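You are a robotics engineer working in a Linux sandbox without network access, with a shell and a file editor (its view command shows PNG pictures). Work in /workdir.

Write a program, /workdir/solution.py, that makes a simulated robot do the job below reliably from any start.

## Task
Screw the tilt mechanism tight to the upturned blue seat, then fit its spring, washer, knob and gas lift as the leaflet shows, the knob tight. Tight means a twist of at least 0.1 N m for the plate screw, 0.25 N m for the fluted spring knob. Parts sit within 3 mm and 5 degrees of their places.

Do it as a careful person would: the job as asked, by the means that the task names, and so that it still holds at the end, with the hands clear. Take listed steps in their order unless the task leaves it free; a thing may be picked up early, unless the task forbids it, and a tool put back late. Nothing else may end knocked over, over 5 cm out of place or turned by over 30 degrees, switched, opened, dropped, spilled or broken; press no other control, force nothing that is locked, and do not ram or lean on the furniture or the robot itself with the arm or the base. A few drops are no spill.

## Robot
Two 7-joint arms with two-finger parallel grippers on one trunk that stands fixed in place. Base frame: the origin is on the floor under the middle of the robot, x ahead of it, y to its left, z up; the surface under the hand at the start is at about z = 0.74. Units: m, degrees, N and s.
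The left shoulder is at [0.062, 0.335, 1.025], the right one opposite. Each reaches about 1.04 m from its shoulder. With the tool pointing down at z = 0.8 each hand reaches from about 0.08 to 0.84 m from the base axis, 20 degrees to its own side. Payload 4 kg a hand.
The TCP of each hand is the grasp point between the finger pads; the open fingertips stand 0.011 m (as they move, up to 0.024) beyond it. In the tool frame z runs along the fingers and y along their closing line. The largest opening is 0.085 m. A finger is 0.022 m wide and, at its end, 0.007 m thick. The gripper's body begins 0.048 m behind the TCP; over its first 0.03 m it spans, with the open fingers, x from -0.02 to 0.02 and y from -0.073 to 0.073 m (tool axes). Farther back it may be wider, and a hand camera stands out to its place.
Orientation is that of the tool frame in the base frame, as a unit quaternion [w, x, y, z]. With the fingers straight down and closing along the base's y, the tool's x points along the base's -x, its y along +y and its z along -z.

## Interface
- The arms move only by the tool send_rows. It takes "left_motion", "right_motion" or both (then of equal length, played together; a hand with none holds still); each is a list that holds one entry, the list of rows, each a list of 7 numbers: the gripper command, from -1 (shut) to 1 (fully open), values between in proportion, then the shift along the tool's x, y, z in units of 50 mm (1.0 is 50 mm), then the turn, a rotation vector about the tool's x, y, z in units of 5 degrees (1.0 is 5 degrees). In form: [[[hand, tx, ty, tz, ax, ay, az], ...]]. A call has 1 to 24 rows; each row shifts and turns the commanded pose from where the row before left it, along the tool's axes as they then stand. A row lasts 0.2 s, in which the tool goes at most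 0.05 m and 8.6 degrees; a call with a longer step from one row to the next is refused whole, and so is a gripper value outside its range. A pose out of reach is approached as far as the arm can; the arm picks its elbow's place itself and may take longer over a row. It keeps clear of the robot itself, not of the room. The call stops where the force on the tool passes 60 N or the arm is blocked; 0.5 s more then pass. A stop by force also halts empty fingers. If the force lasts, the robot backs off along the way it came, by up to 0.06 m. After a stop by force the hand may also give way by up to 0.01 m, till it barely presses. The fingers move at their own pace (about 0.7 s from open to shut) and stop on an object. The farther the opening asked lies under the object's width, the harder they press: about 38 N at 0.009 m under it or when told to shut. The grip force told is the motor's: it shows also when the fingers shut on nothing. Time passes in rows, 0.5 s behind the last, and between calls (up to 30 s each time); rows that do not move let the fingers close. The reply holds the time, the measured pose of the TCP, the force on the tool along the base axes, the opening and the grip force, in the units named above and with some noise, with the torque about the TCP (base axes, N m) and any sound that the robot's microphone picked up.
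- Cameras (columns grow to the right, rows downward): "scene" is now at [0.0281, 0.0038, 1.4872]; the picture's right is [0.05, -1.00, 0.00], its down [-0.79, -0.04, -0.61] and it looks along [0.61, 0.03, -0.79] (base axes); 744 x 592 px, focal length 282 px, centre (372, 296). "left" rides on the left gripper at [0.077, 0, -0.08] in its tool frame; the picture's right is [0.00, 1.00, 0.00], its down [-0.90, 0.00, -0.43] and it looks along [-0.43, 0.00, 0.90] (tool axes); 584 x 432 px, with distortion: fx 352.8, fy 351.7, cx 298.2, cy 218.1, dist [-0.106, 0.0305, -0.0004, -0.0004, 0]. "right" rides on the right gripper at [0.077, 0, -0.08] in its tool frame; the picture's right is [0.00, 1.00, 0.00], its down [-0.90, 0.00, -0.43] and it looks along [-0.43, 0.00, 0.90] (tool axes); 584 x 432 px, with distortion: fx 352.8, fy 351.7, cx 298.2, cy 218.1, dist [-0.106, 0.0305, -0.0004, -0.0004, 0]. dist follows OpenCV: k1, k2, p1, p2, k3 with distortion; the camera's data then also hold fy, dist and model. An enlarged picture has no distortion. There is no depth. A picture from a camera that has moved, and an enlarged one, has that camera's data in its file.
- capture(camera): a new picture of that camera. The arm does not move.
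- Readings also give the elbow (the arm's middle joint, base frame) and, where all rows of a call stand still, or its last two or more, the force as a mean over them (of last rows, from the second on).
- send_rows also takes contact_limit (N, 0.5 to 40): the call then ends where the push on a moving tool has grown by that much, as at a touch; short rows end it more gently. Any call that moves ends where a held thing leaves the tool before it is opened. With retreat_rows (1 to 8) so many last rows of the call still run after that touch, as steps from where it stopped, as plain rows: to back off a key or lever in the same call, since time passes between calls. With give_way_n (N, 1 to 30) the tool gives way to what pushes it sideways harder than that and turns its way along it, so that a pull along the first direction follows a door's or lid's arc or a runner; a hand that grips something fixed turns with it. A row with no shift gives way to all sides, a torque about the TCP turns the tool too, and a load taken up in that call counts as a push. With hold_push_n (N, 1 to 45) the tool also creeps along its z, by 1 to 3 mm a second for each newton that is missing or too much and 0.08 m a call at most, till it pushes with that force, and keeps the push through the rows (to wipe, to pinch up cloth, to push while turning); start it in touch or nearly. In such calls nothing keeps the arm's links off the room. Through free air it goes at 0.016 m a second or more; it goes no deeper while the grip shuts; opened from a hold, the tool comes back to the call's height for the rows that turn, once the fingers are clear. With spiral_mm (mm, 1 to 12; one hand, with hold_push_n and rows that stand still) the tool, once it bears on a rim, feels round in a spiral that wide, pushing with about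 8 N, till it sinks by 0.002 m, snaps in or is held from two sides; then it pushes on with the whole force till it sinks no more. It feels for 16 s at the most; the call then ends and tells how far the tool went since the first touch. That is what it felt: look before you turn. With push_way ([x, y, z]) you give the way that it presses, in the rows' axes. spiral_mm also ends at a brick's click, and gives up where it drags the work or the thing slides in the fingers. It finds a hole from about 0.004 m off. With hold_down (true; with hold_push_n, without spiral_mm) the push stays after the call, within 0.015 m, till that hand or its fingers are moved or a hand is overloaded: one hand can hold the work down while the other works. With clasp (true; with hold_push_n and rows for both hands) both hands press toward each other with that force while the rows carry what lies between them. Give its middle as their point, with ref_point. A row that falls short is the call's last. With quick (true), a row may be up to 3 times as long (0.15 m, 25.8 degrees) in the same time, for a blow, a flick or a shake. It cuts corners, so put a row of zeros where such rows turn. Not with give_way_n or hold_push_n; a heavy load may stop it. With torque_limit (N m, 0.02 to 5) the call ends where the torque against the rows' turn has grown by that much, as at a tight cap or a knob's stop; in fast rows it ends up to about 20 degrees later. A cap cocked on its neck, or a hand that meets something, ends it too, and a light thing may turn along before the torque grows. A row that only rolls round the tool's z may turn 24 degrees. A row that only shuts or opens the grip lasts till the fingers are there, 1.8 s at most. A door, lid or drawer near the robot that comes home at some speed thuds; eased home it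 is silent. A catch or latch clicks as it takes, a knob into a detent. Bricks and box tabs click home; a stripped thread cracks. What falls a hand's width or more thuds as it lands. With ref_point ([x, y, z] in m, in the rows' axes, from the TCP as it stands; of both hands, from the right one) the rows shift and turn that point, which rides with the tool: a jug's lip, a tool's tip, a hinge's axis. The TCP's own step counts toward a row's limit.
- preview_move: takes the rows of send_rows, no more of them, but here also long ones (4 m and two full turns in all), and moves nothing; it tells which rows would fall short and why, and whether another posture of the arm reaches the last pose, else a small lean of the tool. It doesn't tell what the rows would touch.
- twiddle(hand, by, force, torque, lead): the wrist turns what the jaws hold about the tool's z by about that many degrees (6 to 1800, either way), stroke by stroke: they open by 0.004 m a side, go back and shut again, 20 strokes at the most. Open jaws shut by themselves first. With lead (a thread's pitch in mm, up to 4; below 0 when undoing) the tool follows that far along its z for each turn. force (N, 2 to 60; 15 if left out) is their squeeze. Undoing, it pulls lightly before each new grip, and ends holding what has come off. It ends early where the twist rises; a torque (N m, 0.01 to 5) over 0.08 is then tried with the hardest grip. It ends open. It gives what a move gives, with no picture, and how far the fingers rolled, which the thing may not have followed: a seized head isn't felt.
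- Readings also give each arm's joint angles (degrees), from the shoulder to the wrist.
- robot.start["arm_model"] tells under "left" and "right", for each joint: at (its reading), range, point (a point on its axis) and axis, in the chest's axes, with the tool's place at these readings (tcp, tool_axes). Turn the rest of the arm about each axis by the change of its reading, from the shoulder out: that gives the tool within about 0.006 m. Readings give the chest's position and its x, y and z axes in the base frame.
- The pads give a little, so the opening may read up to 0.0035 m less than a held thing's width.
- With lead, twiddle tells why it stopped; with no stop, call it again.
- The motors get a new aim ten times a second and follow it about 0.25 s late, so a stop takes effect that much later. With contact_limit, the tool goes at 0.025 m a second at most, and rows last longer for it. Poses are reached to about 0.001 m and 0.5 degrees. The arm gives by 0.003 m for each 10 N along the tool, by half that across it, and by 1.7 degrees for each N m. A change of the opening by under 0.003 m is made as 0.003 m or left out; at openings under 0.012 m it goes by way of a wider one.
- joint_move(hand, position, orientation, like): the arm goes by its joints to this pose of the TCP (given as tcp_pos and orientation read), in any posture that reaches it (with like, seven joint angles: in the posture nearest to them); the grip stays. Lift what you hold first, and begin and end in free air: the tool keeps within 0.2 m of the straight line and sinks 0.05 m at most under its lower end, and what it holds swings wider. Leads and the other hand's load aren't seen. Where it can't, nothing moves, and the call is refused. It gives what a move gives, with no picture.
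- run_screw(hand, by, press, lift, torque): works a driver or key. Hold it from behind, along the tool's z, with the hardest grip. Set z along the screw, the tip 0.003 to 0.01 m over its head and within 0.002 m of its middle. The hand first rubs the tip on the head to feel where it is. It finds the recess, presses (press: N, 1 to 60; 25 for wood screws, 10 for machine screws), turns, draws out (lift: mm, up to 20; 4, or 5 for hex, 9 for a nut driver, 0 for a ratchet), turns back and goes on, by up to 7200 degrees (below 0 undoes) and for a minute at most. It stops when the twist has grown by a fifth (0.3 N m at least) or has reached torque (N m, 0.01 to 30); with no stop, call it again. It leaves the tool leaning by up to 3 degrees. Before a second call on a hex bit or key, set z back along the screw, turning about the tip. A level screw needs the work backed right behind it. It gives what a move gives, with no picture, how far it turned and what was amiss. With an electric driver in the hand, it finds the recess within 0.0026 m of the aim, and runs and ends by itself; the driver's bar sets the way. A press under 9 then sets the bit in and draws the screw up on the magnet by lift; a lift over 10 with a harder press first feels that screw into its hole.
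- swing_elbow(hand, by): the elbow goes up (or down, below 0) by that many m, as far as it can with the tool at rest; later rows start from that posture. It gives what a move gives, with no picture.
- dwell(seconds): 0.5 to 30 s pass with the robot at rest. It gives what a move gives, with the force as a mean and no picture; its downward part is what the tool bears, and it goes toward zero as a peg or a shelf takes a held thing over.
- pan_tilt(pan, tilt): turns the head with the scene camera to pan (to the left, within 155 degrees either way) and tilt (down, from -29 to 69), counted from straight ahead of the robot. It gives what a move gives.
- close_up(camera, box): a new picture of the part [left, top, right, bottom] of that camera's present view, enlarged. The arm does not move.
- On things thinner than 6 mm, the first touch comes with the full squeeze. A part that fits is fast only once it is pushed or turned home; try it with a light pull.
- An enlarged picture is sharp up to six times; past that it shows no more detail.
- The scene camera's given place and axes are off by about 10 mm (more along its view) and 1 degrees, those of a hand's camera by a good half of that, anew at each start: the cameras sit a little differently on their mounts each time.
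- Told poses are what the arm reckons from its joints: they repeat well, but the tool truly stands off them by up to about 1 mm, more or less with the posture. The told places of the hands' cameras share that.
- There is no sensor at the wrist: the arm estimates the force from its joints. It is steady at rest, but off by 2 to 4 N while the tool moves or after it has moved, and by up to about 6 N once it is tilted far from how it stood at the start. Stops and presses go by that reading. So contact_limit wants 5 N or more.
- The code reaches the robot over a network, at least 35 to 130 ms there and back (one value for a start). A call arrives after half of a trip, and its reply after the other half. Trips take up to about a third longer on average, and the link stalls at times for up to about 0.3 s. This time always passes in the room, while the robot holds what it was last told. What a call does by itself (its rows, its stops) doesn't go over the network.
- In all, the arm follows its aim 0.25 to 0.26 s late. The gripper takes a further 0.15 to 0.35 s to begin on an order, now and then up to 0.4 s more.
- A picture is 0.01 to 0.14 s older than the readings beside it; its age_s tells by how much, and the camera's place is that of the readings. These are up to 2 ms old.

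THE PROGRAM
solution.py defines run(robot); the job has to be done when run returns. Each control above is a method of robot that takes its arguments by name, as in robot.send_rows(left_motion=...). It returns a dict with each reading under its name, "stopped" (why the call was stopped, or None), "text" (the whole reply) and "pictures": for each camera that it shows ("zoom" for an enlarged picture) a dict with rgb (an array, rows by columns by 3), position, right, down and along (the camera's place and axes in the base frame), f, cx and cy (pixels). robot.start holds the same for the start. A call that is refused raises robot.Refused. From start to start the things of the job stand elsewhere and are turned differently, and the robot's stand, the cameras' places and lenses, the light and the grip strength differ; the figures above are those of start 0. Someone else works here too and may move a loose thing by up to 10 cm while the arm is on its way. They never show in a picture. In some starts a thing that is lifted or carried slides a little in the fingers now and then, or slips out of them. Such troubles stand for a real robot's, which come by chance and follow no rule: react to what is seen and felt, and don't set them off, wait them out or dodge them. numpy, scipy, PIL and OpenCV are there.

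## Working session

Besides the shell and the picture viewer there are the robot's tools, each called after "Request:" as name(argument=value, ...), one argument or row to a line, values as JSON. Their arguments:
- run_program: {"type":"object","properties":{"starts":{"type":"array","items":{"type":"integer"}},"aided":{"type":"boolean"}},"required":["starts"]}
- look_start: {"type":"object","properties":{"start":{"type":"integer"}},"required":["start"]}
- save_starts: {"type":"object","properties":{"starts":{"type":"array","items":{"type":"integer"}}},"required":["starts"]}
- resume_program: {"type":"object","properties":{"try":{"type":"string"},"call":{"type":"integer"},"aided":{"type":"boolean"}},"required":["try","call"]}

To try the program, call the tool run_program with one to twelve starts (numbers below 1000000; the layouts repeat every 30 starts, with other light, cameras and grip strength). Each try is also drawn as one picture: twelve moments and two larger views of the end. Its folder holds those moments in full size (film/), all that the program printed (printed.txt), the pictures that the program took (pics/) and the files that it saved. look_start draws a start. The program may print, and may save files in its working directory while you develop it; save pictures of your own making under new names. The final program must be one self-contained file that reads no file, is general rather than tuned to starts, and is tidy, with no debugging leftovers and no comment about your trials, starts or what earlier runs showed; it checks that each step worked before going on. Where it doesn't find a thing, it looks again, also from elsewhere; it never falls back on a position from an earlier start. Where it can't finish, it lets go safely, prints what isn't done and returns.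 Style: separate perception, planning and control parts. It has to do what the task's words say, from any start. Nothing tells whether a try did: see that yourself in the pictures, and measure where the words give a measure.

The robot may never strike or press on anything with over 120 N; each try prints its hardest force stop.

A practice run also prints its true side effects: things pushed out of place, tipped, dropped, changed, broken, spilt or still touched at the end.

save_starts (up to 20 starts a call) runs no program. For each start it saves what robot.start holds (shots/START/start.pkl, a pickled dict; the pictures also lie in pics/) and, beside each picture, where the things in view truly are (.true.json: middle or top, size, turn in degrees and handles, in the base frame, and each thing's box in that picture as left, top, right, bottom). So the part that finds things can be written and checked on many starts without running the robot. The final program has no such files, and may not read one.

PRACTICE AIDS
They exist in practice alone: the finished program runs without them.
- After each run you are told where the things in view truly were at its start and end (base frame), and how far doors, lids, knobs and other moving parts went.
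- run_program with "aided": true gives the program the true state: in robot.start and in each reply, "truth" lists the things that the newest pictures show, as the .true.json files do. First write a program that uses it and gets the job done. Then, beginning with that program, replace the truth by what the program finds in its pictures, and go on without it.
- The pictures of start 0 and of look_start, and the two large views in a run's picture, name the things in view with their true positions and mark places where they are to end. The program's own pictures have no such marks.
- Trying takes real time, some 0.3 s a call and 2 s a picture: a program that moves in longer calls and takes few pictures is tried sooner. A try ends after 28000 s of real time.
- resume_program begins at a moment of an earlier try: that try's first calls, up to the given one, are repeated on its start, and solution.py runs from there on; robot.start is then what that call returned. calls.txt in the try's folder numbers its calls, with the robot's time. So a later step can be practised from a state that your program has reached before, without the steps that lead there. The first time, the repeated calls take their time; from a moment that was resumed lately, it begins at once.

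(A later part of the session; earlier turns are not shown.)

```bash
cd /workdir && cat src/b2_calibrate.py src/b3_models.py src/b4_find.py
```

```text
# ---- Where a hand's camera sits, from pictures of the finger pads ----

PAD_PICTURES = [(0.085, [64, 240, 236, 380]), (0.085, [358, 240, 530, 380]),
                (0.042, [166, 235, 430, 430]), (0.012, [196, 235, 400, 386])]


def pad_outline(opening):
    rear = pad_rear(opening)
    parts = []
    for side in (1, -1):
        face, inner, outer = (side * (opening / 2 + d) for d in (0.0, 1.54 * MM, 6.58 * MM))
        trimmed = outer - side * 0.5 * MM
        tip, end = rear + 35.19 * MM, rear + PAD_LENGTH
        parts += [line([0.011, inner, rear + MM], [0.011, inner, rear + 0.031], 12, side * Y),
                  line([0.011, outer, rear + MM], [0.011, outer, rear + 0.022], 10, -side * Y),
                  line([0.011, inner + side * 0.5 * MM, rear], [0.011, trimmed, rear], 8, UP),
                  line([0.0102, inner, tip], [0.0102, trimmed, tip], 8),
                  line([-0.011, face, rear + 0.008], [-0.011, face, rear + 0.030], 8),
                  line([-0.006, face, end], [0.006, face, end], 5)]
    return np.vstack(parts)


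def find_mount(pictures, openings):
    """The camera's pose in the tool frame, and how well the pads bear it out."""
    views = [View(picture, MOUNT) for picture in pictures]
    shifts = np.array(list(itertools.product(np.arange(-18, 18.1, 1.5) * MM, repeat=3)))
    merit = 0
    for view, opening in zip(views, openings):
        shifted = np.tile(pad_outline(opening)[::2], (len(shifts), 1, 1))
        shifted[..., :3] -= shifts[:, None]
        merit = merit + support(view, shifted, view.pixels(0.6 * MM, np.zeros(3)))

    def model(x, view):
        k = views.index(view)
        pads = pad_outline(openings[k] + x[6 + max(k - 1, 0)])
        return placed(pads, MOUNT @ MOUNT.nudged(x).inverse())

    x, share = fit_outline(
        views, model, np.r_[MOUNT.R.T @ shifts[np.argmax(merit)], np.zeros(6)],
        [0.005] * 3 + [0.01] * 3 + [0.05 * MM, 0.5 * MM, 0.5 * MM],
        np.array([2, 1.2, 0.6, 0.4, 0.3, 0.3]) * MM)
    return MOUNT.nudged(x), share


# ---- The kinds of things. Each has its frame's origin at its foot and z pointing up. ----

class Kind:
    """What is known of a kind of thing: its shape, its edges and its colours.

    details(eye) gives edges beyond those of the solids, all of which count unless edged says
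    which; marks lists (points, feature, weight) for a rough search by colour. A round thing may
    lean at any of the tilts, and lies on a flat at one of the rests; mask names a feature that
    gives its silhouette.
    """

    def __init__(self, name, shape, spacing, marks=(), details=None, edged=None, width=0.0,
                 tilts=(0,), rests=(0,), mask=None):
        self.name, self.shape, self.spacing, self.width = name, shape, spacing * MM, width * MM
        self.tilts, self.rests, self.mask = tilts, rests, mask
        self.marks = [(np.array(points) * MM, feature, weight) for points, feature, weight in marks]
        self.details, self.edged = details, shape if edged is None else edged
        self.skin = skin(shape, 2 * self.spacing)
        low, high = self.skin.min(0), self.skin.max(0)
        self.length, self.middle = high[2], level([0, 0], (low[2] + high[2]) / 2)
        self.radius = norm(self.skin - self.middle).max()

    def outline(self, eye):
        """The edges that are seen from an eye placed in the thing's own frame."""
        parts = [solid_edges(solid, eye, self.spacing) for solid in self.edged]
        parts += [self.details(eye)] if self.details else []
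        outline = np.vstack(parts)
        return outline[~hidden(self.shape, outline[:, :3], eye)]


def circle(radius, z, count=8):
    return [radius * heading(a) + z * UP for a in np.arange(count) * 360 / count]


def lattice(xs, ys, zs):
    return list(itertools.product(xs, ys, zs))


def face_rings(*rings, count=16):
    """Details that are circles about the axis, given as (radius, height) in mm."""
    return lambda eye: np.vstack([ring(z * MM * UP, radius * MM, count) for radius, z in rings])


PLATE_THICKNESS = 0.003
HOLES = np.array([[50, 87.5, 0], [72, -87.5, 0], [-50, 87.5, 0], [-72, -87.5, 0]]) * MM
PLATE_HALF = np.array([[61.5, 101.7], [63.5, 72.5], [39.5, 42.2], [39.5, -32.5],
                       [84.6, -72.2], [84.6, -101.7]]) * MM
RACK_HOLES = np.array(lattice([-75], (-66, -22, 22, 66), [9])) * MM
SOCKET_TOP, STUD_TOP = np.array([0, 35, 56]) * MM, np.array([0, -52.5, 98]) * MM


def hole_edges(eye, centre=np.zeros(3), count=10):
    """What is seen of a hole in the plate: all of its top and the far half of its foot."""
    return np.vstack([ring(centre + 2.7 * MM * UP, 0.004, 2 * count),
                      ring(centre + 0.3 * MM * UP, 0.004, count, 0, bearing(eye - centre) + 100, 160)])


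def all_hole_edges(eye, count=10):
    return np.vstack([hole_edges(eye, hole, count) for hole in HOLES])


def stud_edges(eye):
    return np.vstack([flanks(STUD_TOP, 0.004, 0.048, STUD_TOP[2] - 0.002, eye, 10),
                      ring(STUD_TOP, 0.003, 8, 0, bearing(eye - STUD_TOP) + 100, 160)])


def plate_edges(eye, count=10):
    parts = [all_hole_edges(eye, count)]
    corners = np.vstack([PLATE_HALF, PLATE_HALF[::-1] * [-1, 1]])
    for a, b in zip(corners, np.roll(corners, -1, 0)):
        facing = np.dot([a[1] - b[1], b[0] - a[0]], eye[:2] - a) > 0
        z = 0 if facing else PLATE_THICKNESS
        parts.append(line(level(a, z), level(b, z), int(norm(b - a) / 0.006) + 1))
    return np.vstack(parts)


def mechanism_edges(eye):
    return np.vstack([plate_edges(eye, 4), stud_edges(eye),
                      ring(SOCKET_TOP, 0.0195, 12), ring(SOCKET_TOP, 0.0165, 12)])


def socket_edges(eye):
    return np.vstack([ring(SOCKET_TOP, 0.0195, 24), ring(SOCKET_TOP, 0.0165, 24),
                      flanks(SOCKET_TOP, 0.0195, 0.034, 0.054, eye, 6)])


def head_edges(eye):
    """The head of an upright screw, whose shank may be out of sight."""
    return np.vstack([ring(0.024 * UP, 0.0036, 14), flanks(np.zeros(3), 0.0055, 0.02, 0.023, eye, 3),
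                      ring(0.023 * UP, 0.0053, 12, 0, bearing(eye) + 90, 180),
                      ring(0.020 * UP, 0.0055, 12, 0, bearing(eye) - 90, 180)])


def bore_edges(centre=np.zeros(3), count=16):
    return ring(centre - 0.65 * MM * UP, 0.0034, count, 1)


def insert_edges(eye):
    return np.vstack([part for hole in HOLES for part in (ring(hole, 0.0068, 16), bore_edges(hole))])


def bit_edges(eye):
    return flanks(np.zeros(3), 0.9 * MM, 0.3 * MM, 6.5 * MM, eye, 8, 2.9 * MM)


def rack_edges(eye):
    return np.vstack([ring(hole, 3.15 * MM, 6, 1) for hole in RACK_HOLES])


NOTHING = joined()

SEAT = Kind(
    "seat", block(-174, 174, -192, 192, -55, -0.3, 100), 20,
    [(lattice((-120, 0, 120), (-140, -50, 50, 140), [0]), "grey", 1.0),
     (lattice([-172], (-100, -50, 0, 50), [-25]), "blue", 0.3),
     (lattice((-200, 200), (-90, 0, 90), [-30]) + lattice((-90, 0, 90), (-215, 215), [-30]),
      "grey", -0.6)],
    insert_edges, NOTHING)
MECHANISM = Kind(
    "tilt mechanism",
    joined(block(-63, 63, 70, 101.5, 0, 2.7), block(-39, 39, -72, 72, 0, 2.7),
           block(-84, 84, -101.5, -70, 0, 2.7), block(-26, 26, -71, 67, 0, 28, 5),
           drum(19.3, 20, 55.8, 0, 35), drum(11.4, 20, 36, 0, -52.5),
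           drum(3.8, 20, 97.8, 0, -52.5), block(26, 125, 32, 42, 10, 34),
           block(118, 166, 21, 53, 18, 38)), 6,
    [(lattice((-50, 0, 50), [88], [3]) + lattice((-70, -30, 30, 70), [-85], [3])
      + lattice((-25, 25), (-40, 0, 40), [15]) + [[142, 37, 32]], "black", 1.0),
     (lattice((-65, 65), (-15, 15), [0]) + lattice((-40, 40), (-113, 113), [0])
      + [[-100, -85, 0], [100, -85, 0], [-80, 88, 0], [80, 88, 0]], "black", -1.0)],
    mechanism_edges, NOTHING, width=58)
PARTS_BOARD = Kind(
    "parts board",
    joined(block(-100, 100, -100, 100, -9, -0.5), block(-89.5, -60.5, -88, 88, -5, 8.7, 2),
           drum(10.5, -5, 8, -10, 60), drum(9, -5, 9, -10, -60), drum(3, -5, 18, -10, -60)), 10,
    [(lattice((-88, -45, 25, 88), (-88, -30, 30, 88), [0]), "brown", 1.0),
     (lattice((-115, 115), (-60, 0, 60), [-9]) + lattice((-60, 0, 60), (-115, 115), [-9]),
      "brown", -1.0)],
    rack_edges, block(-100, 100, -100, 100, -9, -0.5))
DRIVER = Kind(
    "electric driver",
    joined(drum(0.5, 0, 8), drum(3, 7, 23), drum(3.2, 22, 95), drum(14, 97, 120),
           block(-17, 17, -21, 21, 112, 221, 5), block(-27, 17, -4, 4, 97, 107)), 5,
    [(lattice((-20, 20), (-12, 12), (130, 165, 205)), "blue", 1.0),
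     (lattice([-26], [0], (99, 105)), "red", 0.7), (lattice([0], (-32, 32), (95, 110)), "red", -0.3),
     (lattice([-35], (-40, -10, 20), (15, 50)), "brown", 0.6),
     (lattice([-35], [70], (15, 40)), "brown", -0.3)],
    bit_edges, width=43)
GAS_LIFT = Kind(
    "gas lift", joined(drum(13.2, 0, 110), drum(24.5, 107.5, 245)), 6,
    [(circle(12, 115, 4) + circle(12, 175, 4) + circle(12, 235, 4), "black", 1.0),
     (circle(55, 130) + circle(55, 210) + circle(20, 290, 4) + circle(20, 45, 4), "black", -1.0)],
    width=50)
SCREW = Kind(
    "screw", joined(drum(2.1, 0, 3), drum(2.85, 1, 21), drum(5.45, 20, 22.9), drum(3.6, 21, 24)), 1.3,
    [(circle(3, 12, 4), "metal", 1.0), (circle(19, 12), "metal", -0.6)],
    width=11, tilts=(0, 17, 35, 52, 67, 82, 97, 112, 180), rests=(81.3, 180), mask="metal")
SPRING = Kind(
    "spring", joined(drum(14.6, 0, 41.5), drum(17, 2.3, 39.2)), 4,
    [(circle(12, 21), "metal", 0.8), (circle(9, 21), "white", -0.5),
     (circle(36, 21), "metal", -0.8), (circle(36, 21), "white", 0.3)],
    face_rings((12, 0), (12, 41.5)), width=35, tilts=(0, 18, 36, 54, 72, 90), rests=(0, 90))
WASHER = Kind(
    "washer", drum(20.1, 0, 6.5), 3.5,
    [(circle(13, 6), "white", 1.0), (circle(27, 6), "white", -1.0)],
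    face_rings((4.3, 0), (4.3, 6.5), count=12), width=40, tilts=(0, 14, 28, 45, 65))
KNOB = Kind(
    "knob", joined(drum(18.5, 0, 20), drum(25.8, 14.5, 44.3)), 4,
    [(circle(14, 28) + [[0, 0, 28]], "black", 1.0), (circle(42, 28), "black", -1.0)],
    face_rings((11.2, 44.4)), width=54, tilts=(0, 18, 54, 72, 90, 108, 162, 180), rests=(0, 180))

# What stands round the things that are looked for, each in that thing's frame.
SURROUNDINGS = {
    SEAT: joined(block(210, 420, -220, 220, -55, 215), block(240, 500, -600, 600, -55, 70)),
    MECHANISM: block(-95, 235, -115, 115, -9, -0.5),
    GAS_LIFT: drum(26, 0, 40),
    DRIVER: joined(block(-37, 37, -140, 54, -6, 64), drum(18, 64, 192, 0, -86))}


class Thing:
    """One thing of a kind, where it was last seen."""

    def __init__(self, kind, pose):
        self.kind, self.pose = kind, pose
        self.sure = self.fitted = False
        self.failed, self.moves = [], 0

    @property
    def shape(self):
        return moved(self.kind.shape, self.pose)

    @property
    def middle(self):
        return self.pose(self.kind.middle)


# ---- Finding things: by colour first, then by their edges ----

def colour_score(views, kind, places, rotation):
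    """How well the pictures' colours suit the thing with its origin at each of the places."""
    total = 0
    for points, feature, weight in kind.marks:
        spots = places[..., None, :] + points @ rotation.T
        value = seen = 0
        for view in views:
            uv = view.project(spots)
            inside = view.inside(uv)
            value = value + (sample(view.feature(feature, places.mean((0, 1))), uv) * inside).sum(-1)
            seen = seen + inside.sum(-1)
        total = total + weight * value / np.maximum(seen, 0.7 * len(points) * (weight > 0) + 1e-6)
    return total


def likely_poses(views, kind, places, rotations, count=1, apart=3):
    """The best places of a grid by colour, each with its best rotation and its score."""
    scores = np.array([colour_score(views, kind, places, rotation) for rotation in rotations])
    best = scores.max(0)
    peaks = np.argwhere(best >= ndimage.maximum_filter(best, 2 * apart + 1))
    chosen = []
    for i, j in sorted(peaks.tolist(), key=lambda cell: -best[tuple(cell)]):
        if len(chosen) < count and all(max(abs(i - a), abs(j - b)) > apart for a, b in chosen):
            chosen.append((i, j))
    return [(Pose(places[i, j], rotations[scores[:, i, j].argmax()]), float(best[i, j]))
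            for i, j in chosen]


def try_poses(views, outline, poses, offsets, cell):
    """Each pose at the one of the offsets where its outline meets most edges, best first."""
    totals = np.zeros((len(poses), len(offsets)))
    anchor = poses[0].p
    normals = np.array([heading(22.5 * k)[:2] for k in range(8)])
    for view in views:
        pitch = view.pixels(cell, anchor)
        shifts = np.round((view.project(anchor + offsets) - view.project(anchor)) / pitch).astype(int)
        traces = [trace(view, placed(outline(pose.inverse()(view.eye)), pose)) for pose in poses]
        cells = [np.round(uv / pitch).astype(int) for uv, _, _ in traces]
        low = np.vstack(cells).min(0) + shifts.min(0)
        size = np.vstack(cells).max(0) + shifts.max(0) + 1 - low
        uv = (np.stack(np.indices(size), -1) + low) * pitch
        steps = [np.tanh(view.contrast(uv, normal, False, 0.45 * pitch) / 0.15) for normal in normals]
        merit = np.array([steps[k] - 0.5 * steps[k - 4] for k in range(8)])
        windows = np.lib.stride_tricks.sliding_window_view(merit, np.ptp(shifts, axis=0) + 1, (1, 2))
        for total, at, (_, normal, _) in zip(totals, cells, traces):
            ways = np.round(np.degrees(np.arctan2(normal[:, 1], normal[:, 0])) / 22.5).astype(int)
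            scores = windows[(ways % 8, *(at + shifts.min(0) - low).T)].sum(0)
            total += scores[tuple((shifts - shifts.min(0)).T)] / np.sqrt(len(at))
    order = np.argsort(-totals.max(1))
    return [poses[k].shifted(offsets[totals[k].argmax()]) for k in order]


def box_offsets(half, pitch):
    ticks = [np.arange(-round(h / pitch), round(h / pitch) + 1) * pitch for h in half]
    return np.array(list(itertools.product(*ticks)))


def fit_pose(views, outline, pose, spread, reaches, pivot=None):
    """Refines a pose within a spread (mm and degrees, about the pivot's axes) and reaches (mm)."""
    pivot = pivot or pose
    inner = pivot.inverse() @ pose
    local = {view: placed(outline(pose.inverse()(view.eye)), inner) for view in views}
    spread = np.maximum(spread, 1e-3) * np.repeat([MM, np.radians(1)], 3)
    x, _ = fit_outline(views, lambda x, view: placed(local[view], pivot.nudged(x)),
                       np.zeros(6), spread, np.array(reaches) * MM, 0.15)
    return pivot.nudged(x) @ inner


def evidence(views, outline, pose, blur):
    """How much better the edges run along the outline than across it: mean and weighted sum."""
    merits = []
    for view in views:
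        uv, normal, _ = trace(view, placed(outline(pose.inverse()(view.eye)), pose))
        along, square = (np.tanh(view.contrast(uv, way, False, view.pixels(blur, pose.p)) / 0.12)
                         for way in (normal, normal[:, ::-1] * [1, -1]))
        merits.append((along - 0.5 * square)[view.inside(uv)])
    merits = np.concatenate(merits)
    return merits.sum() / max(len(merits), 20), merits.sum() / np.sqrt(max(len(merits), 20))


def leaning(kind, middle, axis):
    """The pose of a round thing from its middle and its axis."""
    rotation = swing(UP, axis)
    return Pose(middle - rotation @ kind.middle, rotation)


def axes_at(tilts, step):
    """Directions at the given tilts from upright, about step degrees apart."""
    counts = [max(round(360 * np.sin(np.radians(tilt)) / step), 1) for tilt in tilts]
    return [turn(UP, 360 * k / count) @ turn(Y, tilt) @ UP
            for tilt, count in zip(tilts, counts) for k in range(count)]


def above(kind, height):
    """The outline of a thing that stands in a holder of that height."""
    def outline(eye):
        whole = kind.outline(eye)
        return whole[whole[:, 2] > height]
    return outline


def find_level(views, kind, guess, half, yaw, outline=None):
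    """The pose of a thing that stands level near the guess, and its evidence."""
    outline, pose, cell = outline or kind.outline, guess, 2 * MM
    if kind is not SEAT:
        rotations = [turn(UP, a) @ guess.R for a in np.linspace(-yaw, yaw, 2 * (yaw // 5) + 1)]
        pose = likely_poses(views, kind, grid(guess.p, half, half, 2 * cell), rotations)[0][0]
        half, yaw = 0.024, min(yaw, 8)
    step = np.degrees(1.5 * cell / norm(kind.skin[:, :2]).max())
    angles = np.linspace(-yaw, yaw, 2 * round(yaw / step) + 1)
    poses = [pose.turned(turn(UP, a), pose.p) for a in angles]
    pose = try_poses(views, outline, poses, box_offsets([half, half, 0], cell), cell)[0]
    for reaches in ([4, 2.5], [1.5, 1]):
        pose = fit_pose(views, outline, pose, [5, 5, 1, 0, 0, min(yaw, 3)], reaches)
    pose = Pose(level(pose.p, guess.p[2]), turn(UP, pose.yaw))
    return pose, evidence(views, outline, pose, 1.0 * MM)[0]


def find_near(views, outline, pose, half, cell):
    """The pose, shifted by up to half (mm along the base's axes) onto the edges, and its evidence."""
    if not views:
        return pose, 0.0
    pose = try_poses(views, outline, [pose], box_offsets(np.array(half) * MM, cell * MM), cell * MM)[0]
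    pose = fit_pose(views, outline, pose, np.r_[np.minimum(half, 1.5), 0, 0, 0],
                    cell * np.array([1.6, 1, 0.6]), Pose(pose.p))
    return pose, evidence(views, outline, pose, 0.3 * cell * MM)[0]


def settle(views, masks, kind, pose, spread, outline=None, pivot=None):
    """Fits a round thing, first to its silhouette: the pose, its evidence and how much is seen."""
    outline, step = outline or kind.outline, kind.spacing / MM
    for pictures, reaches in ((masks, [1.2, 0.7]), (masks, [0.45]), (views, [0.5, 0.4, 0.27])):
        pose = fit_pose(pictures, outline, pose, spread, step * np.array(reaches),
                        Pose(pose(kind.middle if pivot is None else pivot)))
    fine = evidence(views, outline, pose, 0.12 * kind.spacing)
    coarse = evidence(masks, outline, pose, 0.27 * kind.spacing)
    return pose, (fine[0] + coarse[0]) / 2, (fine[1] + coarse[1]) / 2


def at_tilt(kind, pose, tilt):
    """The pose of a round thing with the same middle and heading at another tilt."""
    return leaning(kind, pose(kind.middle), turn(UP, bearing(pose.axis)) @ turn(Y, tilt) @ UP)


def sunk(kind, pose, ground):
    """How far the thing reaches under the ground, its outermost millimetres not counted."""
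    points = pose(kind.skin)
    under = np.min([ground(points + offset) for offset in circle(1.5 * MM, 0, 4)], 0)
    return (under - points[:, 2]).max()


def distinct(poses, count, degrees):
    chosen = []
    for pose in poses:
        if len(chosen) < count and all(angle(pose.axis, other.axis) > degrees for other in chosen):
            chosen.append(pose)
    return chosen


def find_round(views, kind, middle, half, ground, holes=()):
    """The best pose of a round thing with its middle near a point, and its evidence.

    Poses that rest plainly on the ground, or in one of the rack's holes, count for more than
    free ones, and those that reach under the ground for less.
    """
    masks = [view.of_feature(kind.mask, middle) for view in views] if kind.mask else views
    poses = [leaning(kind, middle, axis) for axis in axes_at(kind.tilts, 15)]
    cell, play = min(0.8 * kind.spacing, 2 * MM), 2 * kind.spacing / MM
    poses = try_poses(masks, kind.outline, poses, box_offsets(half, cell), cell)
    free = [settle(views, masks, kind, pose, [play] * 3 + [8] * 3) for pose in distinct(poses, 6, 14)]
    free.sort(key=lambda result: -result[2])
    results = [(pose, merit, amount * (1 - 0.3 * ramp(sunk(kind, pose, ground), 2 * MM, 8 * MM)))
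               for pose, merit, amount in free]
    for rest in kind.rests:
        for pose in [pose for pose, _, _ in free if abs(pose.tilt - rest) < 25][:2]:
            pose = at_tilt(kind, pose, rest)
            pose = pose.shifted((np.median(ground(pose(kind.skin))) - pose(kind.skin)[:, 2].min()) * UP)
            pose, merit, amount = settle(views, masks, kind, pose, [play, play, 0.4, 0, 0, 8])
            results.append((pose, merit, amount * (1.08 if sunk(kind, pose, ground) < 2 * MM else 0.9)))
    for hole in holes:
        if norm((hole - middle)[:2]) < 0.015:
            head = above(kind, 0.009)
            pose = try_poses(masks, head, [Pose(hole - 0.009 * UP)], box_offsets([3 * MM, 3 * MM, 0], cell), cell)[0]
            pose, merit, amount = settle(views, masks, kind, pose, [1.5, 1.5, 0.4, 2, 2, 0], head, 0.021 * UP)
            results.append((pose, merit, 1.05 * amount))
    return max(results, key=lambda result: result[2])[:2]


def find_held(view, kind, pose, pivot):
    """The pose of a held thing that may have slid or swung; its y is the jaws' closing line."""
    cell = min(0.8 * kind.spacing, 1.5 * MM)
    step = np.degrees(2 * cell / kind.length)
    poses = [pose.turned(turn(pose.R[:, 1], a), pose(pivot)) for a in np.arange(-5, 6) * step]
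    offsets = box_offsets([4 * cell, 0, 4 * cell], cell) @ pose.R.T
    results = []
    for start, doubt in [(pose, 0.0)] + [(other, 0.08) for other in distinct(
            try_poses([view], kind.outline, poses, offsets, cell), 3, 1.5 * step)]:
        fitted = start
        for reaches in ([1.5, 1.0], [0.6, 0.4]):
            fitted = fit_pose([view], kind.outline, fitted, [0.7, 0.3, 0.7, 1, 1.5, 0],
                                 cell / MM * np.array(reaches), fitted @ Pose(pivot))
        results.append((fitted, evidence([view], kind.outline, fitted, 0.2 * cell)[0] - doubt))
    return max(results, key=lambda result: result[1])
```

```bash
cd /workdir && cat src/c1_kin.py src/c2_world.py src/c3_grips.py
```

```text
# ======================================================================================
# Planning
# ======================================================================================

JOINT_FREEDOM = np.array([1, 1, 0.15, 1, 1, 1, 1])


class Kinematics:
    """The joint model of one arm; every method works on a batch of postures (radians)."""

    def __init__(self, model, chest):
        self.points = chest(model["point"])
        self.axes = unit(np.array(model["axis"]) @ chest.R.T)
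        self.home = np.radians(model["at"])
        self.low, self.high = np.radians(model["range"]).T
        self.tool = chest @ Pose(model["tcp"], spin(rotvec(np.array(model["tool_axes"]).T)))
        self.shoulder = self.points[1]
        self.hand_length = norm(self.tool.p - self.points[5])
        self.skew = np.cross(np.eye(3)[None], self.axes[:, None])

    def stretch(self, pose):
        """How far the wrist is from the shoulder with the tool at the pose."""
        return norm(pose.p - self.hand_length * pose.axis - self.shoulder)

    def forward(self, q):
        """Tool positions, tool axes, Jacobians and joint positions."""
        R = np.tile(np.eye(3), (len(q), 1, 1))
        t = np.zeros((len(q), 3))
        joints, axes = [], []
        for point, axis, K, a in zip(self.points, self.axes, self.skew, (q - self.home).T):
            joints.append(R @ point + t)
            axes.append(R @ axis)
            a = a[:, None, None]
            R = R @ (np.eye(3) + np.sin(a) * K + (1 - np.cos(a)) * (K @ K))
            t = joints[-1] - R @ point
        p = R @ self.tool.p + t
        joints, axes = np.stack(joints, 1), np.stack(axes, 1)
        jacobian = np.concatenate([np.cross(axes, p[:, None] - joints), axes], 2)
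        return p, R @ self.tool.R, jacobian.transpose(0, 2, 1), joints

    def step(self, q, p, R, damping=1e-4, freedom=1.0):
        """One least-motion step toward the poses; also the error that stood before it."""
        now_p, now_R, J, _ = self.forward(q)
        error = np.concatenate([p - now_p, rotvec(R @ now_R.transpose(0, 2, 1))], 1)
        Jt = (J * freedom).transpose(0, 2, 1)
        dq = (Jt @ np.linalg.solve(J @ Jt + damping * np.eye(6), error[..., None]))[..., 0]
        dq /= np.maximum(1.0, np.abs(dq).max(1) / 0.5)[:, None]
        return q + dq, norm(error)

    def postures(self, pose, count=48):
        """Postures within the joints' ranges that put the tool at the pose."""
        rng = np.random.default_rng(0)
        q = rng.uniform(self.low, self.high, (count, 7))
        q[:, 0] *= 0.5
        q[:, 1] = rng.uniform(0.0, 1.1, count)
        q[:, 2] *= 0.45
        for _ in range(30):
            q, error = self.step(q, pose.p, pose.R[None], 1e-3)
            q = wrap(q, 2 * np.pi)
            q[:, 3] = np.clip(q[:, 3], self.low[3], self.high[3] + 0.1)
        return q[(error < 2e-3) & (self.margin(q) > 0)]

    def margin(self, q):
        """Degrees left to the nearest end of a joint's range, a straight elbow being one."""
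        room = np.degrees(np.minimum(q - self.low, self.high - q))
        room[:, 3] = np.minimum(room[:, 3], (np.degrees(q[:, 3]) - 6) / 1.5)
        return room.min(1)

    def comfort(self, q):
        """The margin, lessened where the elbow hangs low or swings in toward the trunk."""
        elbow = self.forward(q)[3][:, 3] - self.shoulder
        inward = -elbow[:, 1] * np.sign(self.shoulder[1])
        trunk = np.hypot(np.maximum(0.335 - inward, 0), np.maximum(elbow[:, 0], 0))
        return np.minimum.reduce([self.margin(q), (elbow[:, 2] - 0.08) * 150,
                                  (trunk - 0.17) * 200, (elbow[:, 0] + 0.2) * 150])

    def follow(self, q, poses):
        """Postures after straight moves through the poses, and the least comfort on the way."""
        least = self.comfort(q)
        for a, b in zip(poses, poses[1:]):
            distance, degrees = a.gap(b)
            count = int(max(distance / 0.03, degrees / 6)) + 1
            for share in np.arange(1, count + 1) / count:
                pose = a.toward(b, share)
                before = q
                for _ in range(3):
                    q, error = self.step(q, pose.p, pose.R[None], freedom=JOINT_FREEDOM)
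                whirl = np.degrees(np.abs(q - before).max(1))
                least = np.minimum.reduce([least, self.comfort(q), 50 - whirl,
                                           np.where(error < 2e-3, 90, -90)])
        return q, least



class World:
    """The things that have been found, and what stands round them."""

    def __init__(self):
        self.things = []
        self.fixtures = block(250, 1400, -1200, 1200, 0, TABLE / MM)

    def add(self, kind, pose):
        self.things.append(Thing(kind, pose))
        return self.things[-1]

    def surround(self, thing):
        self.fixtures = joined(self.fixtures, moved(SURROUNDINGS[thing.kind], thing.pose))

    def all(self, kind):
        return [thing for thing in self.things if thing.kind is kind]

    def obstacles(self, *ignored):
        return joined(self.fixtures, *(t.shape for t in self.things if t not in ignored))

    def ground(self, points):
        """The height of whatever a small thing would rest on."""
        firm = (SEAT, MECHANISM, PARTS_BOARD)
        return height_at(self.obstacles(*(t for t in self.things if t.kind not in firm)), points)

    def free_spots(self, thing, count=3):
        """Level places round the parts board with nothing near them, the roomiest first."""
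        board = self.all(PARTS_BOARD)[0].pose
        spots = board(grid(np.array([0.015, -0.07, 0]), 0.075, 0.15, 0.015).reshape(-1, 3))
        spots[:, 2] = self.ground(spots)
        rim = spots[:, None] + np.array(circle(thing.kind.radius + 0.02, 0, 12))
        spots = spots[np.ptp(self.ground(rim), axis=1) < MM]
        space = sum(np.minimum(distance(self.obstacles(thing), spots + height * UP), height)
                    for height in (0.03, 0.06, 0.1))
        chosen = []
        for spot in spots[np.argsort(0.05 * norm(spots - board.p) - space)]:
            if len(chosen) < count and all(norm(spot - other) > 0.05 for other in chosen):
                chosen.append(spot)
        return chosen


@functools.cache
def hand_cloud(opening):
    """Points on the hand in the tool frame, each with the gap that it should keep."""
    pads, links = finger_shapes(opening)
    parts = [(pads, 4, 0.0), (links, 8, 2.0), (HAND_BODY[1:2], 25, 10.0),
             (np.delete(HAND_BODY, 1, 0), 14, 6.0)]
    return np.vstack([np.insert(skin(shape, spacing * MM), 3, gap * MM, 1)
                      for shape, spacing, gap in parts])


def laden_cloud(opening, kind=None, held=None):
    """The hand's points together with those of what it holds."""
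    cloud = hand_cloud(round(opening, 3))
    return cloud if kind is None else np.vstack([cloud, np.insert(held(kind.skin), 3, 0, 1)])


def room(obstacles, cloud, pose):
    """The gap that a cloud has to spare at the pose, up to 30 mm."""
    points = pose(cloud[:, :3])
    extent = np.einsum("nij,nj->ni", np.abs(obstacles[:, 3:12].reshape(-1, 3, 3)),
                       obstacles[:, 12:15]) + 0.04
    near = ((obstacles[:, :3] + extent > points.min(0))
            & (obstacles[:, :3] - extent < points.max(0))).all(1)
    return min(float((distance(obstacles[near], points) - cloud[:, 3]).min()), 0.03)


def between(poses, spacing, degrees):
    """Poses along straight moves through the given ones, those included."""
    yield poses[0]
    for a, b in zip(poses, poses[1:]):
        count = int((np.array(a.gap(b)) / (spacing, degrees)).max()) + 1
        yield from (a.toward(b, (k + 1) / count) for k in range(count))


def twist(a, b):
    """The turn about the vertical that brings the axes of a nearest to those of b."""
    change = b.R @ a.R.T
    return bearing([change[0, 0] + change[1, 1], change[1, 0] - change[0, 1]])


def sweep(points, a, b, degrees):
    """Poses along the points that go from a's axes to b's by that turn about the vertical."""
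    lengths = np.r_[0, np.cumsum(norm(np.diff(points, axis=0)) + 1e-6)]
    corners = lengths / lengths[-1]
    shares = np.unique(np.r_[corners, np.linspace(0, 1, int(abs(degrees) / 40) + 2)].round(4))
    unturned = Pose(b.p, turn(UP, -degrees) @ b.R)
    return [Pose([np.interp(share, corners, coordinate) for coordinate in np.transpose(points)],
                 turn(UP, share * degrees) @ a.toward(unturned, share).R) for share in shares]


def routes(obstacles, cloud, start, goal):
    """Ways from start to goal that rise, cross as low as is clear and come down."""
    short = twist(start, goal)
    turns = [short] + [short - 360 * np.sign(short)] * int(abs(short) > 60)
    near = norm(start.p - goal.p) < 0.07 and abs(short) < 20
    heights = min(start.p[2], goal.p[2]) + np.arange(0, 0.45, 0.02)
    for degrees, clearance in itertools.product(turns, [0.004] if near else [0.022, 0.009]):
        for z, back in itertools.product(heights, (None, 0.0, 0.035)):
            points = [level(pose.p, max(pose.p[2], z)) for pose in (start, goal)]
            if back is not None:
                x = min(start.p[0], goal.p[0]) - back
                points[1:1] = [np.array([x, *point[1:]]) for point in points]
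            crossing = sweep(points, start, goal, degrees)
            if all(room(obstacles, cloud, pose) >= clearance for pose in between(crossing, 0.02, 8)):
                yield crossing + [goal]
                break


class Reach:
    """What one arm can do."""

    ENOUGH = 7.0

    def __init__(self, kinematics):
        self.kinematics = kinematics

    def strain(self, pose):
        """Nought where the arm reaches easily, 1 at the ends of its range."""
        stretch = self.kinematics.stretch(pose)
        return max((stretch - 0.62) / 0.1, (0.36 - stretch) / 0.1, 0.0)

    def follows(self, posture, poses):
        return self.kinematics.follow(posture, poses)[1][0] > self.ENOUGH

    def posture_for(self, poses, near=None):
        """A posture at the first pose from which the arm can go through them all, or None."""
        if max(self.strain(pose) for pose in poses) > 1:
            return None
        postures = self.kinematics.postures(poses[0])
        postures = postures[self.kinematics.comfort(postures) > self.ENOUGH]
        if len(postures) == 0:
            return None
        comfort = self.kinematics.follow(postures, poses)[1]
        change = 0 if near is None else np.degrees(np.abs(postures - near).max(1))
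        best = np.argmax(np.minimum(comfort, 25) - change / 40 - 100 * (comfort <= self.ENOUGH))
        return postures[best] if comfort[best] > self.ENOUGH else None

    def attains(self, pose, rise):
        """Whether the arm can come from high up to over the pose, and down to it."""
        return self.posture_for([self.transit(pose), pose.shifted(rise * UP), pose]) is not None

    def toward(self, point):
        return bearing(point - self.kinematics.shoulder)

    def transit(self, pose):
        """The same axes high over everything, where the arm may change its posture."""
        wrist = self.kinematics.shoulder + 0.42 * heading(self.toward(pose.p))
        return Pose(level(wrist + self.kinematics.hand_length * pose.axis, 1.11), pose.R)

    def glimpses(self, obstacles, cloud, mount, carried, points, tool):
        """Two tool poses near the given one from which the points are seen past what is carried."""
        away = -unit(level(tool.R @ mount.p, 0))
        options = itertools.product((0, 0.015, 0.03, 0.045, 0.06), (0, 0.015, 0.03, 0.05),
                                    ((20, -20), (12, -12), (35, 5), (-35, -5), (32, -32)))
        for back, up, sides in sorted(options, key=lambda o: o[0] + 1.2 * o[1]
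                                      + MM * norm(np.subtract(o[2], (20, -20)))):
            poses = [tool.shifted(back * away + up * UP + side * MM * tool.R[:, 1]) for side in sides]
            if all(room(obstacles, cloud, pose) > 0.003 and self.strain(pose) < 1.05
                   and not hidden(joined(obstacles, moved(carried, pose)), points, pose(mount.p)).any()
                   for pose in poses):
                return poses
        return []

    def stands(self, obstacles, screens, cloud, mount, point, least, offsets, pitches):
        """Tool poses from which the camera sees the point, at offsets (sideways, back) in m."""
        options = itertools.product(enumerate(pitches), (0, 30, -30, 60, -60, 100, -100, 180),
                                    (0.0, 0.03, 0.06, 0.1))
        for (_, pitch), yaw, more in sorted(
                options, key=lambda o: o[0][0] * 0.6 + abs(o[1]) / 50 + o[2] / 0.035):
            yaw += self.toward(point) + 180 * (pitches[0] < 0)
            axes = tool_axes(yaw, pitch)
            middle = Pose(point - axes @ mount(UP * (least + more)), axes)
            poses = [middle.shifted(side * axes[:, 1] + back * heading(yaw)) for side, back in offsets]
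            eyes = [(pose @ mount).p for pose in poses]
            if (max(self.strain(pose) for pose in poses) < 1
                    and all(room(obstacles, cloud, pose) > 0.012 for pose in between(poses, 0.03, 9))
                    and not any(hidden(screens, point[None] + 0.008 * UP, eye)[0] for eye in eyes)
                    and self.posture_for(poses) is not None):
                return poses
        raise Failure("there is no place to look from")


# ---- Grips, and how to take a round thing from one pose to another ----

class Grip:
    """A way to hold a thing: the tool's pose in its frame, and the point that the pads pinch."""

    def __init__(self, pivot, axes, inset, width, aside=0.0, play=10.0, cost=0.0):
        self.pivot, self.cost = np.array(pivot, float) * MM, cost
        self.width, self.opening = width * MM, min((width + play) * MM, WIDEST)
        pinch = np.array([aside * MM, 0, pad_rear(self.width) + PAD_LENGTH - inset * MM])
        self.tool = Pose(self.pivot - axes @ pinch, axes)


MECHANISM_GRIPS = [Grip([0, -15, 13], tool_axes(-90, pitch), 4.5, 58, play=18, cost=pitch / 60)
                   for pitch in (12, 19, 26)]
DRIVER_GRIP = Grip([0, 0, 132], tool_axes(0, 45), 16, 42, play=28)
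LIFT_GRIP = Grip([0, 0, 131], tool_axes(0, 45), 12, 49, play=30)


@functools.cache
def fitting_grips(kind):
    """Grips that leave the foot free to go into a hole or over the stud."""
    pitches = [0] + [sign * pitch for pitch in (15, 27, 35, 41, 47, 53) for sign in (1, -1)]
    if kind is SCREW:
        return [Grip([0, 0, 21.6], tool_axes(0, pitch), 3.0, 11, aside, play, cost + 0.1 * bool(aside))
                for pitch in pitches for aside in (0, 7.5, -7.5) for play, cost in ((10, 0), (5, 0.5))]
    height, inset = {SPRING: (31, 10), WASHER: (3.5, 2.6), KNOB: (30, 11)}[kind]
    return [Grip([0, 0, height], tool_axes(0, pitch), inset, kind.width / MM, aside, 14, abs(aside) / 20)
            for pitch in pitches for aside in ((0, 7, -7) if kind is WASHER else (0,))]


@functools.cache
def loose_grips(kind):
    """Grips that serve to lay a thing down somewhere else."""
    pitches = [sign * pitch for pitch in (45, 60, 75, 90, 110, 135, 160) for sign in (1, -1)]
    if kind is not SCREW:
        return [Grip(kind.middle / MM + (kind is KNOB) * 8 * UP, tool_axes(0, pitch),
                     2.6 if kind is WASHER else 8, kind.width / MM, 0, 14) for pitch in pitches]
    sideways = [Grip([0, 0, height], turn(X, skew) @ tool_axes(0, pitch), inset, width, aside, play,
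                     cost + abs(skew) / 15)
                for height, inset, width in ((21.6, 3.2, 11), (10, 2.2, 6)) for pitch in pitches
                for aside in (0, 7.5, -7.5) for play, cost in ((10, 0), (5, 0.5))
                for skew in ((0, 20, -20) if abs(pitch) in (75, 90) else (0,))]
    lengthwise = [Grip([0, 0, 12], turn(X, roll) @ tool_axes(yaw + skew, 0), 3.4, 24.5, aside, 7,
                       1.5 + abs(skew) / 15 + abs(aside) / 10)
                  for roll in (81, 100, 62) for yaw in (0, 180) for skew in (0, 16, -16)
                  for aside in (0, 6, -6, 8.5, -8.5)]
    return lengthwise + [grip for grip in sideways if room(
        kind.shape, laden_cloud(grip.opening), grip.tool) > MM and (grip.width > 0.01 or room(
            kind.shape, laden_cloud(grip.width + 3 * MM), grip.tool) > 0)]


def turned_round(pose, step=15):
    """A round thing's pose at all turns about its axis, starting with its y level."""
    side = np.cross(UP, pose.axis) if 3 < pose.tilt < 177 else np.cross(pose.axis, X)
    side = unit(side)
    axes = np.column_stack([np.cross(side, pose.axis), side, pose.axis])
    return [Pose(pose.p, axes @ turn(UP, a)) for a in range(0, 360, step)]


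def alike(thing):
    """The poses that a round thing may be taken to have; some are the same either way up."""
    poses = [thing.pose]
    if thing.kind in (SPRING, WASHER):
        poses.append(thing.pose.turned(turn(thing.pose.R[:, 0], 180), thing.middle))
    return poses


def hand_poses(reach, obstacles, grip, poses, count):
    """The best few (cost, tool pose) for a grip on a thing at any of the poses."""
    axes = np.array([pose.R for pose in poses]) @ grip.tool.R
    leans, rolls = np.degrees([np.arccos(np.clip(-axes[:, 2, 2], -1, 1)),
                               np.arcsin(np.clip(np.abs(axes[:, 2, 1]), 0, 1))])
    options = []
    for k in np.flatnonzero((leans < 63) & (rolls < 35)):
        tool = poses[k] @ grip.tool
        strain = reach.strain(tool)
        if strain < 1:
            options.append((grip.cost / 2 + (leans[k] / 45) ** 2 + (rolls[k] / 15) ** 2 + strain ** 2,
                            tool))
    cloud, found = laden_cloud(grip.opening), []
    for cost, tool in sorted(options, key=lambda option: option[0]):
        spare = room(obstacles, cloud, tool.shifted(1.2 * MM * UP))
        if spare > 0 and all(room(obstacles, cloud, tool.shifted(z * UP)) > 0 for z in (0.012, 0.035)):
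            found.append((cost + 1.5 / (1 + spare / MM), tool))
            if len(found) == count:
                break
    return found


Transfer = collections.namedtuple("Transfer", "cost side thing grip take leave")


def plan_transfer(reaches, world, things, grips, goals, rise, limit=np.inf):
    """The cheapest way to take one of the things to one of the goals, or None.

    rise is how far over the goal the thing has to arrive. Grips that have failed cost more.
    """
    leaves, options = {}, []
    for (side, reach), thing in itertools.product(reaches.items(), things):
        obstacles = world.obstacles(thing)
        poses = [pose for start in alike(thing) for pose in turned_round(start)]
        for grip in grips:
            takes = hand_poses(reach, obstacles, grip, poses, 4)
            if takes and (side, grip) not in leaves:
                leaves[side, grip] = hand_poses(reach, obstacles, grip, goals, 6)
            doubt = 0.4 * len(thing.failed) + 1.5 * thing.failed.count(grip)
            options += [Transfer(doubt + first + second + abs(twist(take, leave)) / 300,
                                 side, thing, grip, take, leave)
                        for first, take in takes for second, leave in leaves[side, grip]]
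    attains = functools.cache(lambda side, pose, rise: reaches[side].attains(pose, rise))
    for option in sorted(options, key=lambda option: option.cost):
        if (option.cost < limit and attains(option.side, option.take, 0.035)
                and attains(option.side, option.leave, rise)):
            return option
    return None


def resting_poses(reach, world, thing):
    """Poses at free spots from which a thing is easily taken up again."""
    kind, poses = thing.kind, []
    tilt = 90 if kind is not SCREW else np.clip(thing.pose.tilt - 55, 81, None)
    for spot in world.free_spots(thing):
        if kind is not SCREW and thing.pose.tilt < 120:
            poses += turned_round(Pose(spot))
            continue
        for yaw in (0, 35, -35):
            pose = leaning(kind, spot, turn(UP, reach.toward(spot) + 180 + yaw) @ turn(Y, tilt) @ UP)
            poses += turned_round(pose.shifted((spot[2] + MM - pose(kind.skin)[:, 2].min()) * UP))
    return poses


def plan_fitting(reaches, world, things, goal, rise):
    """The next move toward having one of the things at the goal, and whether it ends there.

    A thing that cannot go there directly is first laid down where it can be taken better.
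    """
    kind = things[0].kind
    direct = plan_transfer(reaches, world, things, fitting_grips(kind), turned_round(goal), rise)
    if direct and direct.cost < 4.5 + direct.thing.moves:
        return direct, True
    plans = [plan_transfer(reaches, world, [thing], loose_grips(kind) + fitting_grips(kind),
                           resting_poses(reaches["right"], world, thing), 0.012)
             for thing in things if thing.moves <= min(other.moves for other in things) + 1]
    if any(plans):
        return min(filter(None, plans), key=lambda plan: plan.cost + plan.thing.moves), False
    if direct:
        return direct, True
    raise Failure(f"no way was found to take the {kind.name}")


def plan_turn(reach, obstacles, grip, pose, rise, turns=None):
    """The easiest tool pose for a grip on an upright thing that may face any way."""
    for _, tool in hand_poses(reach, obstacles, grip, turns or turned_round(pose), 8):
        if reach.attains(tool, rise):
            return tool
    raise Failure("the place is out of reach")


def plan_stroke(reaches, obstacles, knob):
    """The arm, the grip and the tool poses of a long clockwise stroke round the knob's axis."""
    for pitch, span in ((0, 150), (-12, 120), (-20, 120), (12, 90), (-28, 90), (20, 60), (-36, 60)):
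        grip = Grip([0, 0, 30], tool_axes(0, pitch), 11, 53, play=15)
        strokes = [(side, [Pose(knob, turn(UP, first - a)) @ grip.tool for a in range(0, span + 1, 30)])
                   for side in reaches for first in range(0, 360, 20)]
        strokes.sort(key=lambda stroke: max(map(reaches[stroke[0]].strain, stroke[1])))
        for side, poses in strokes:
            if (max(map(reaches[side].strain, poses)) < 0.9
                    and all(room(obstacles, laden_cloud(grip.opening), pose) > 0 for pose in poses)
                    and reaches[side].posture_for([poses[0].shifted(0.04 * UP), *poses]) is not None):
                return side, grip, poses
    raise Failure("the knob is out of reach")
```

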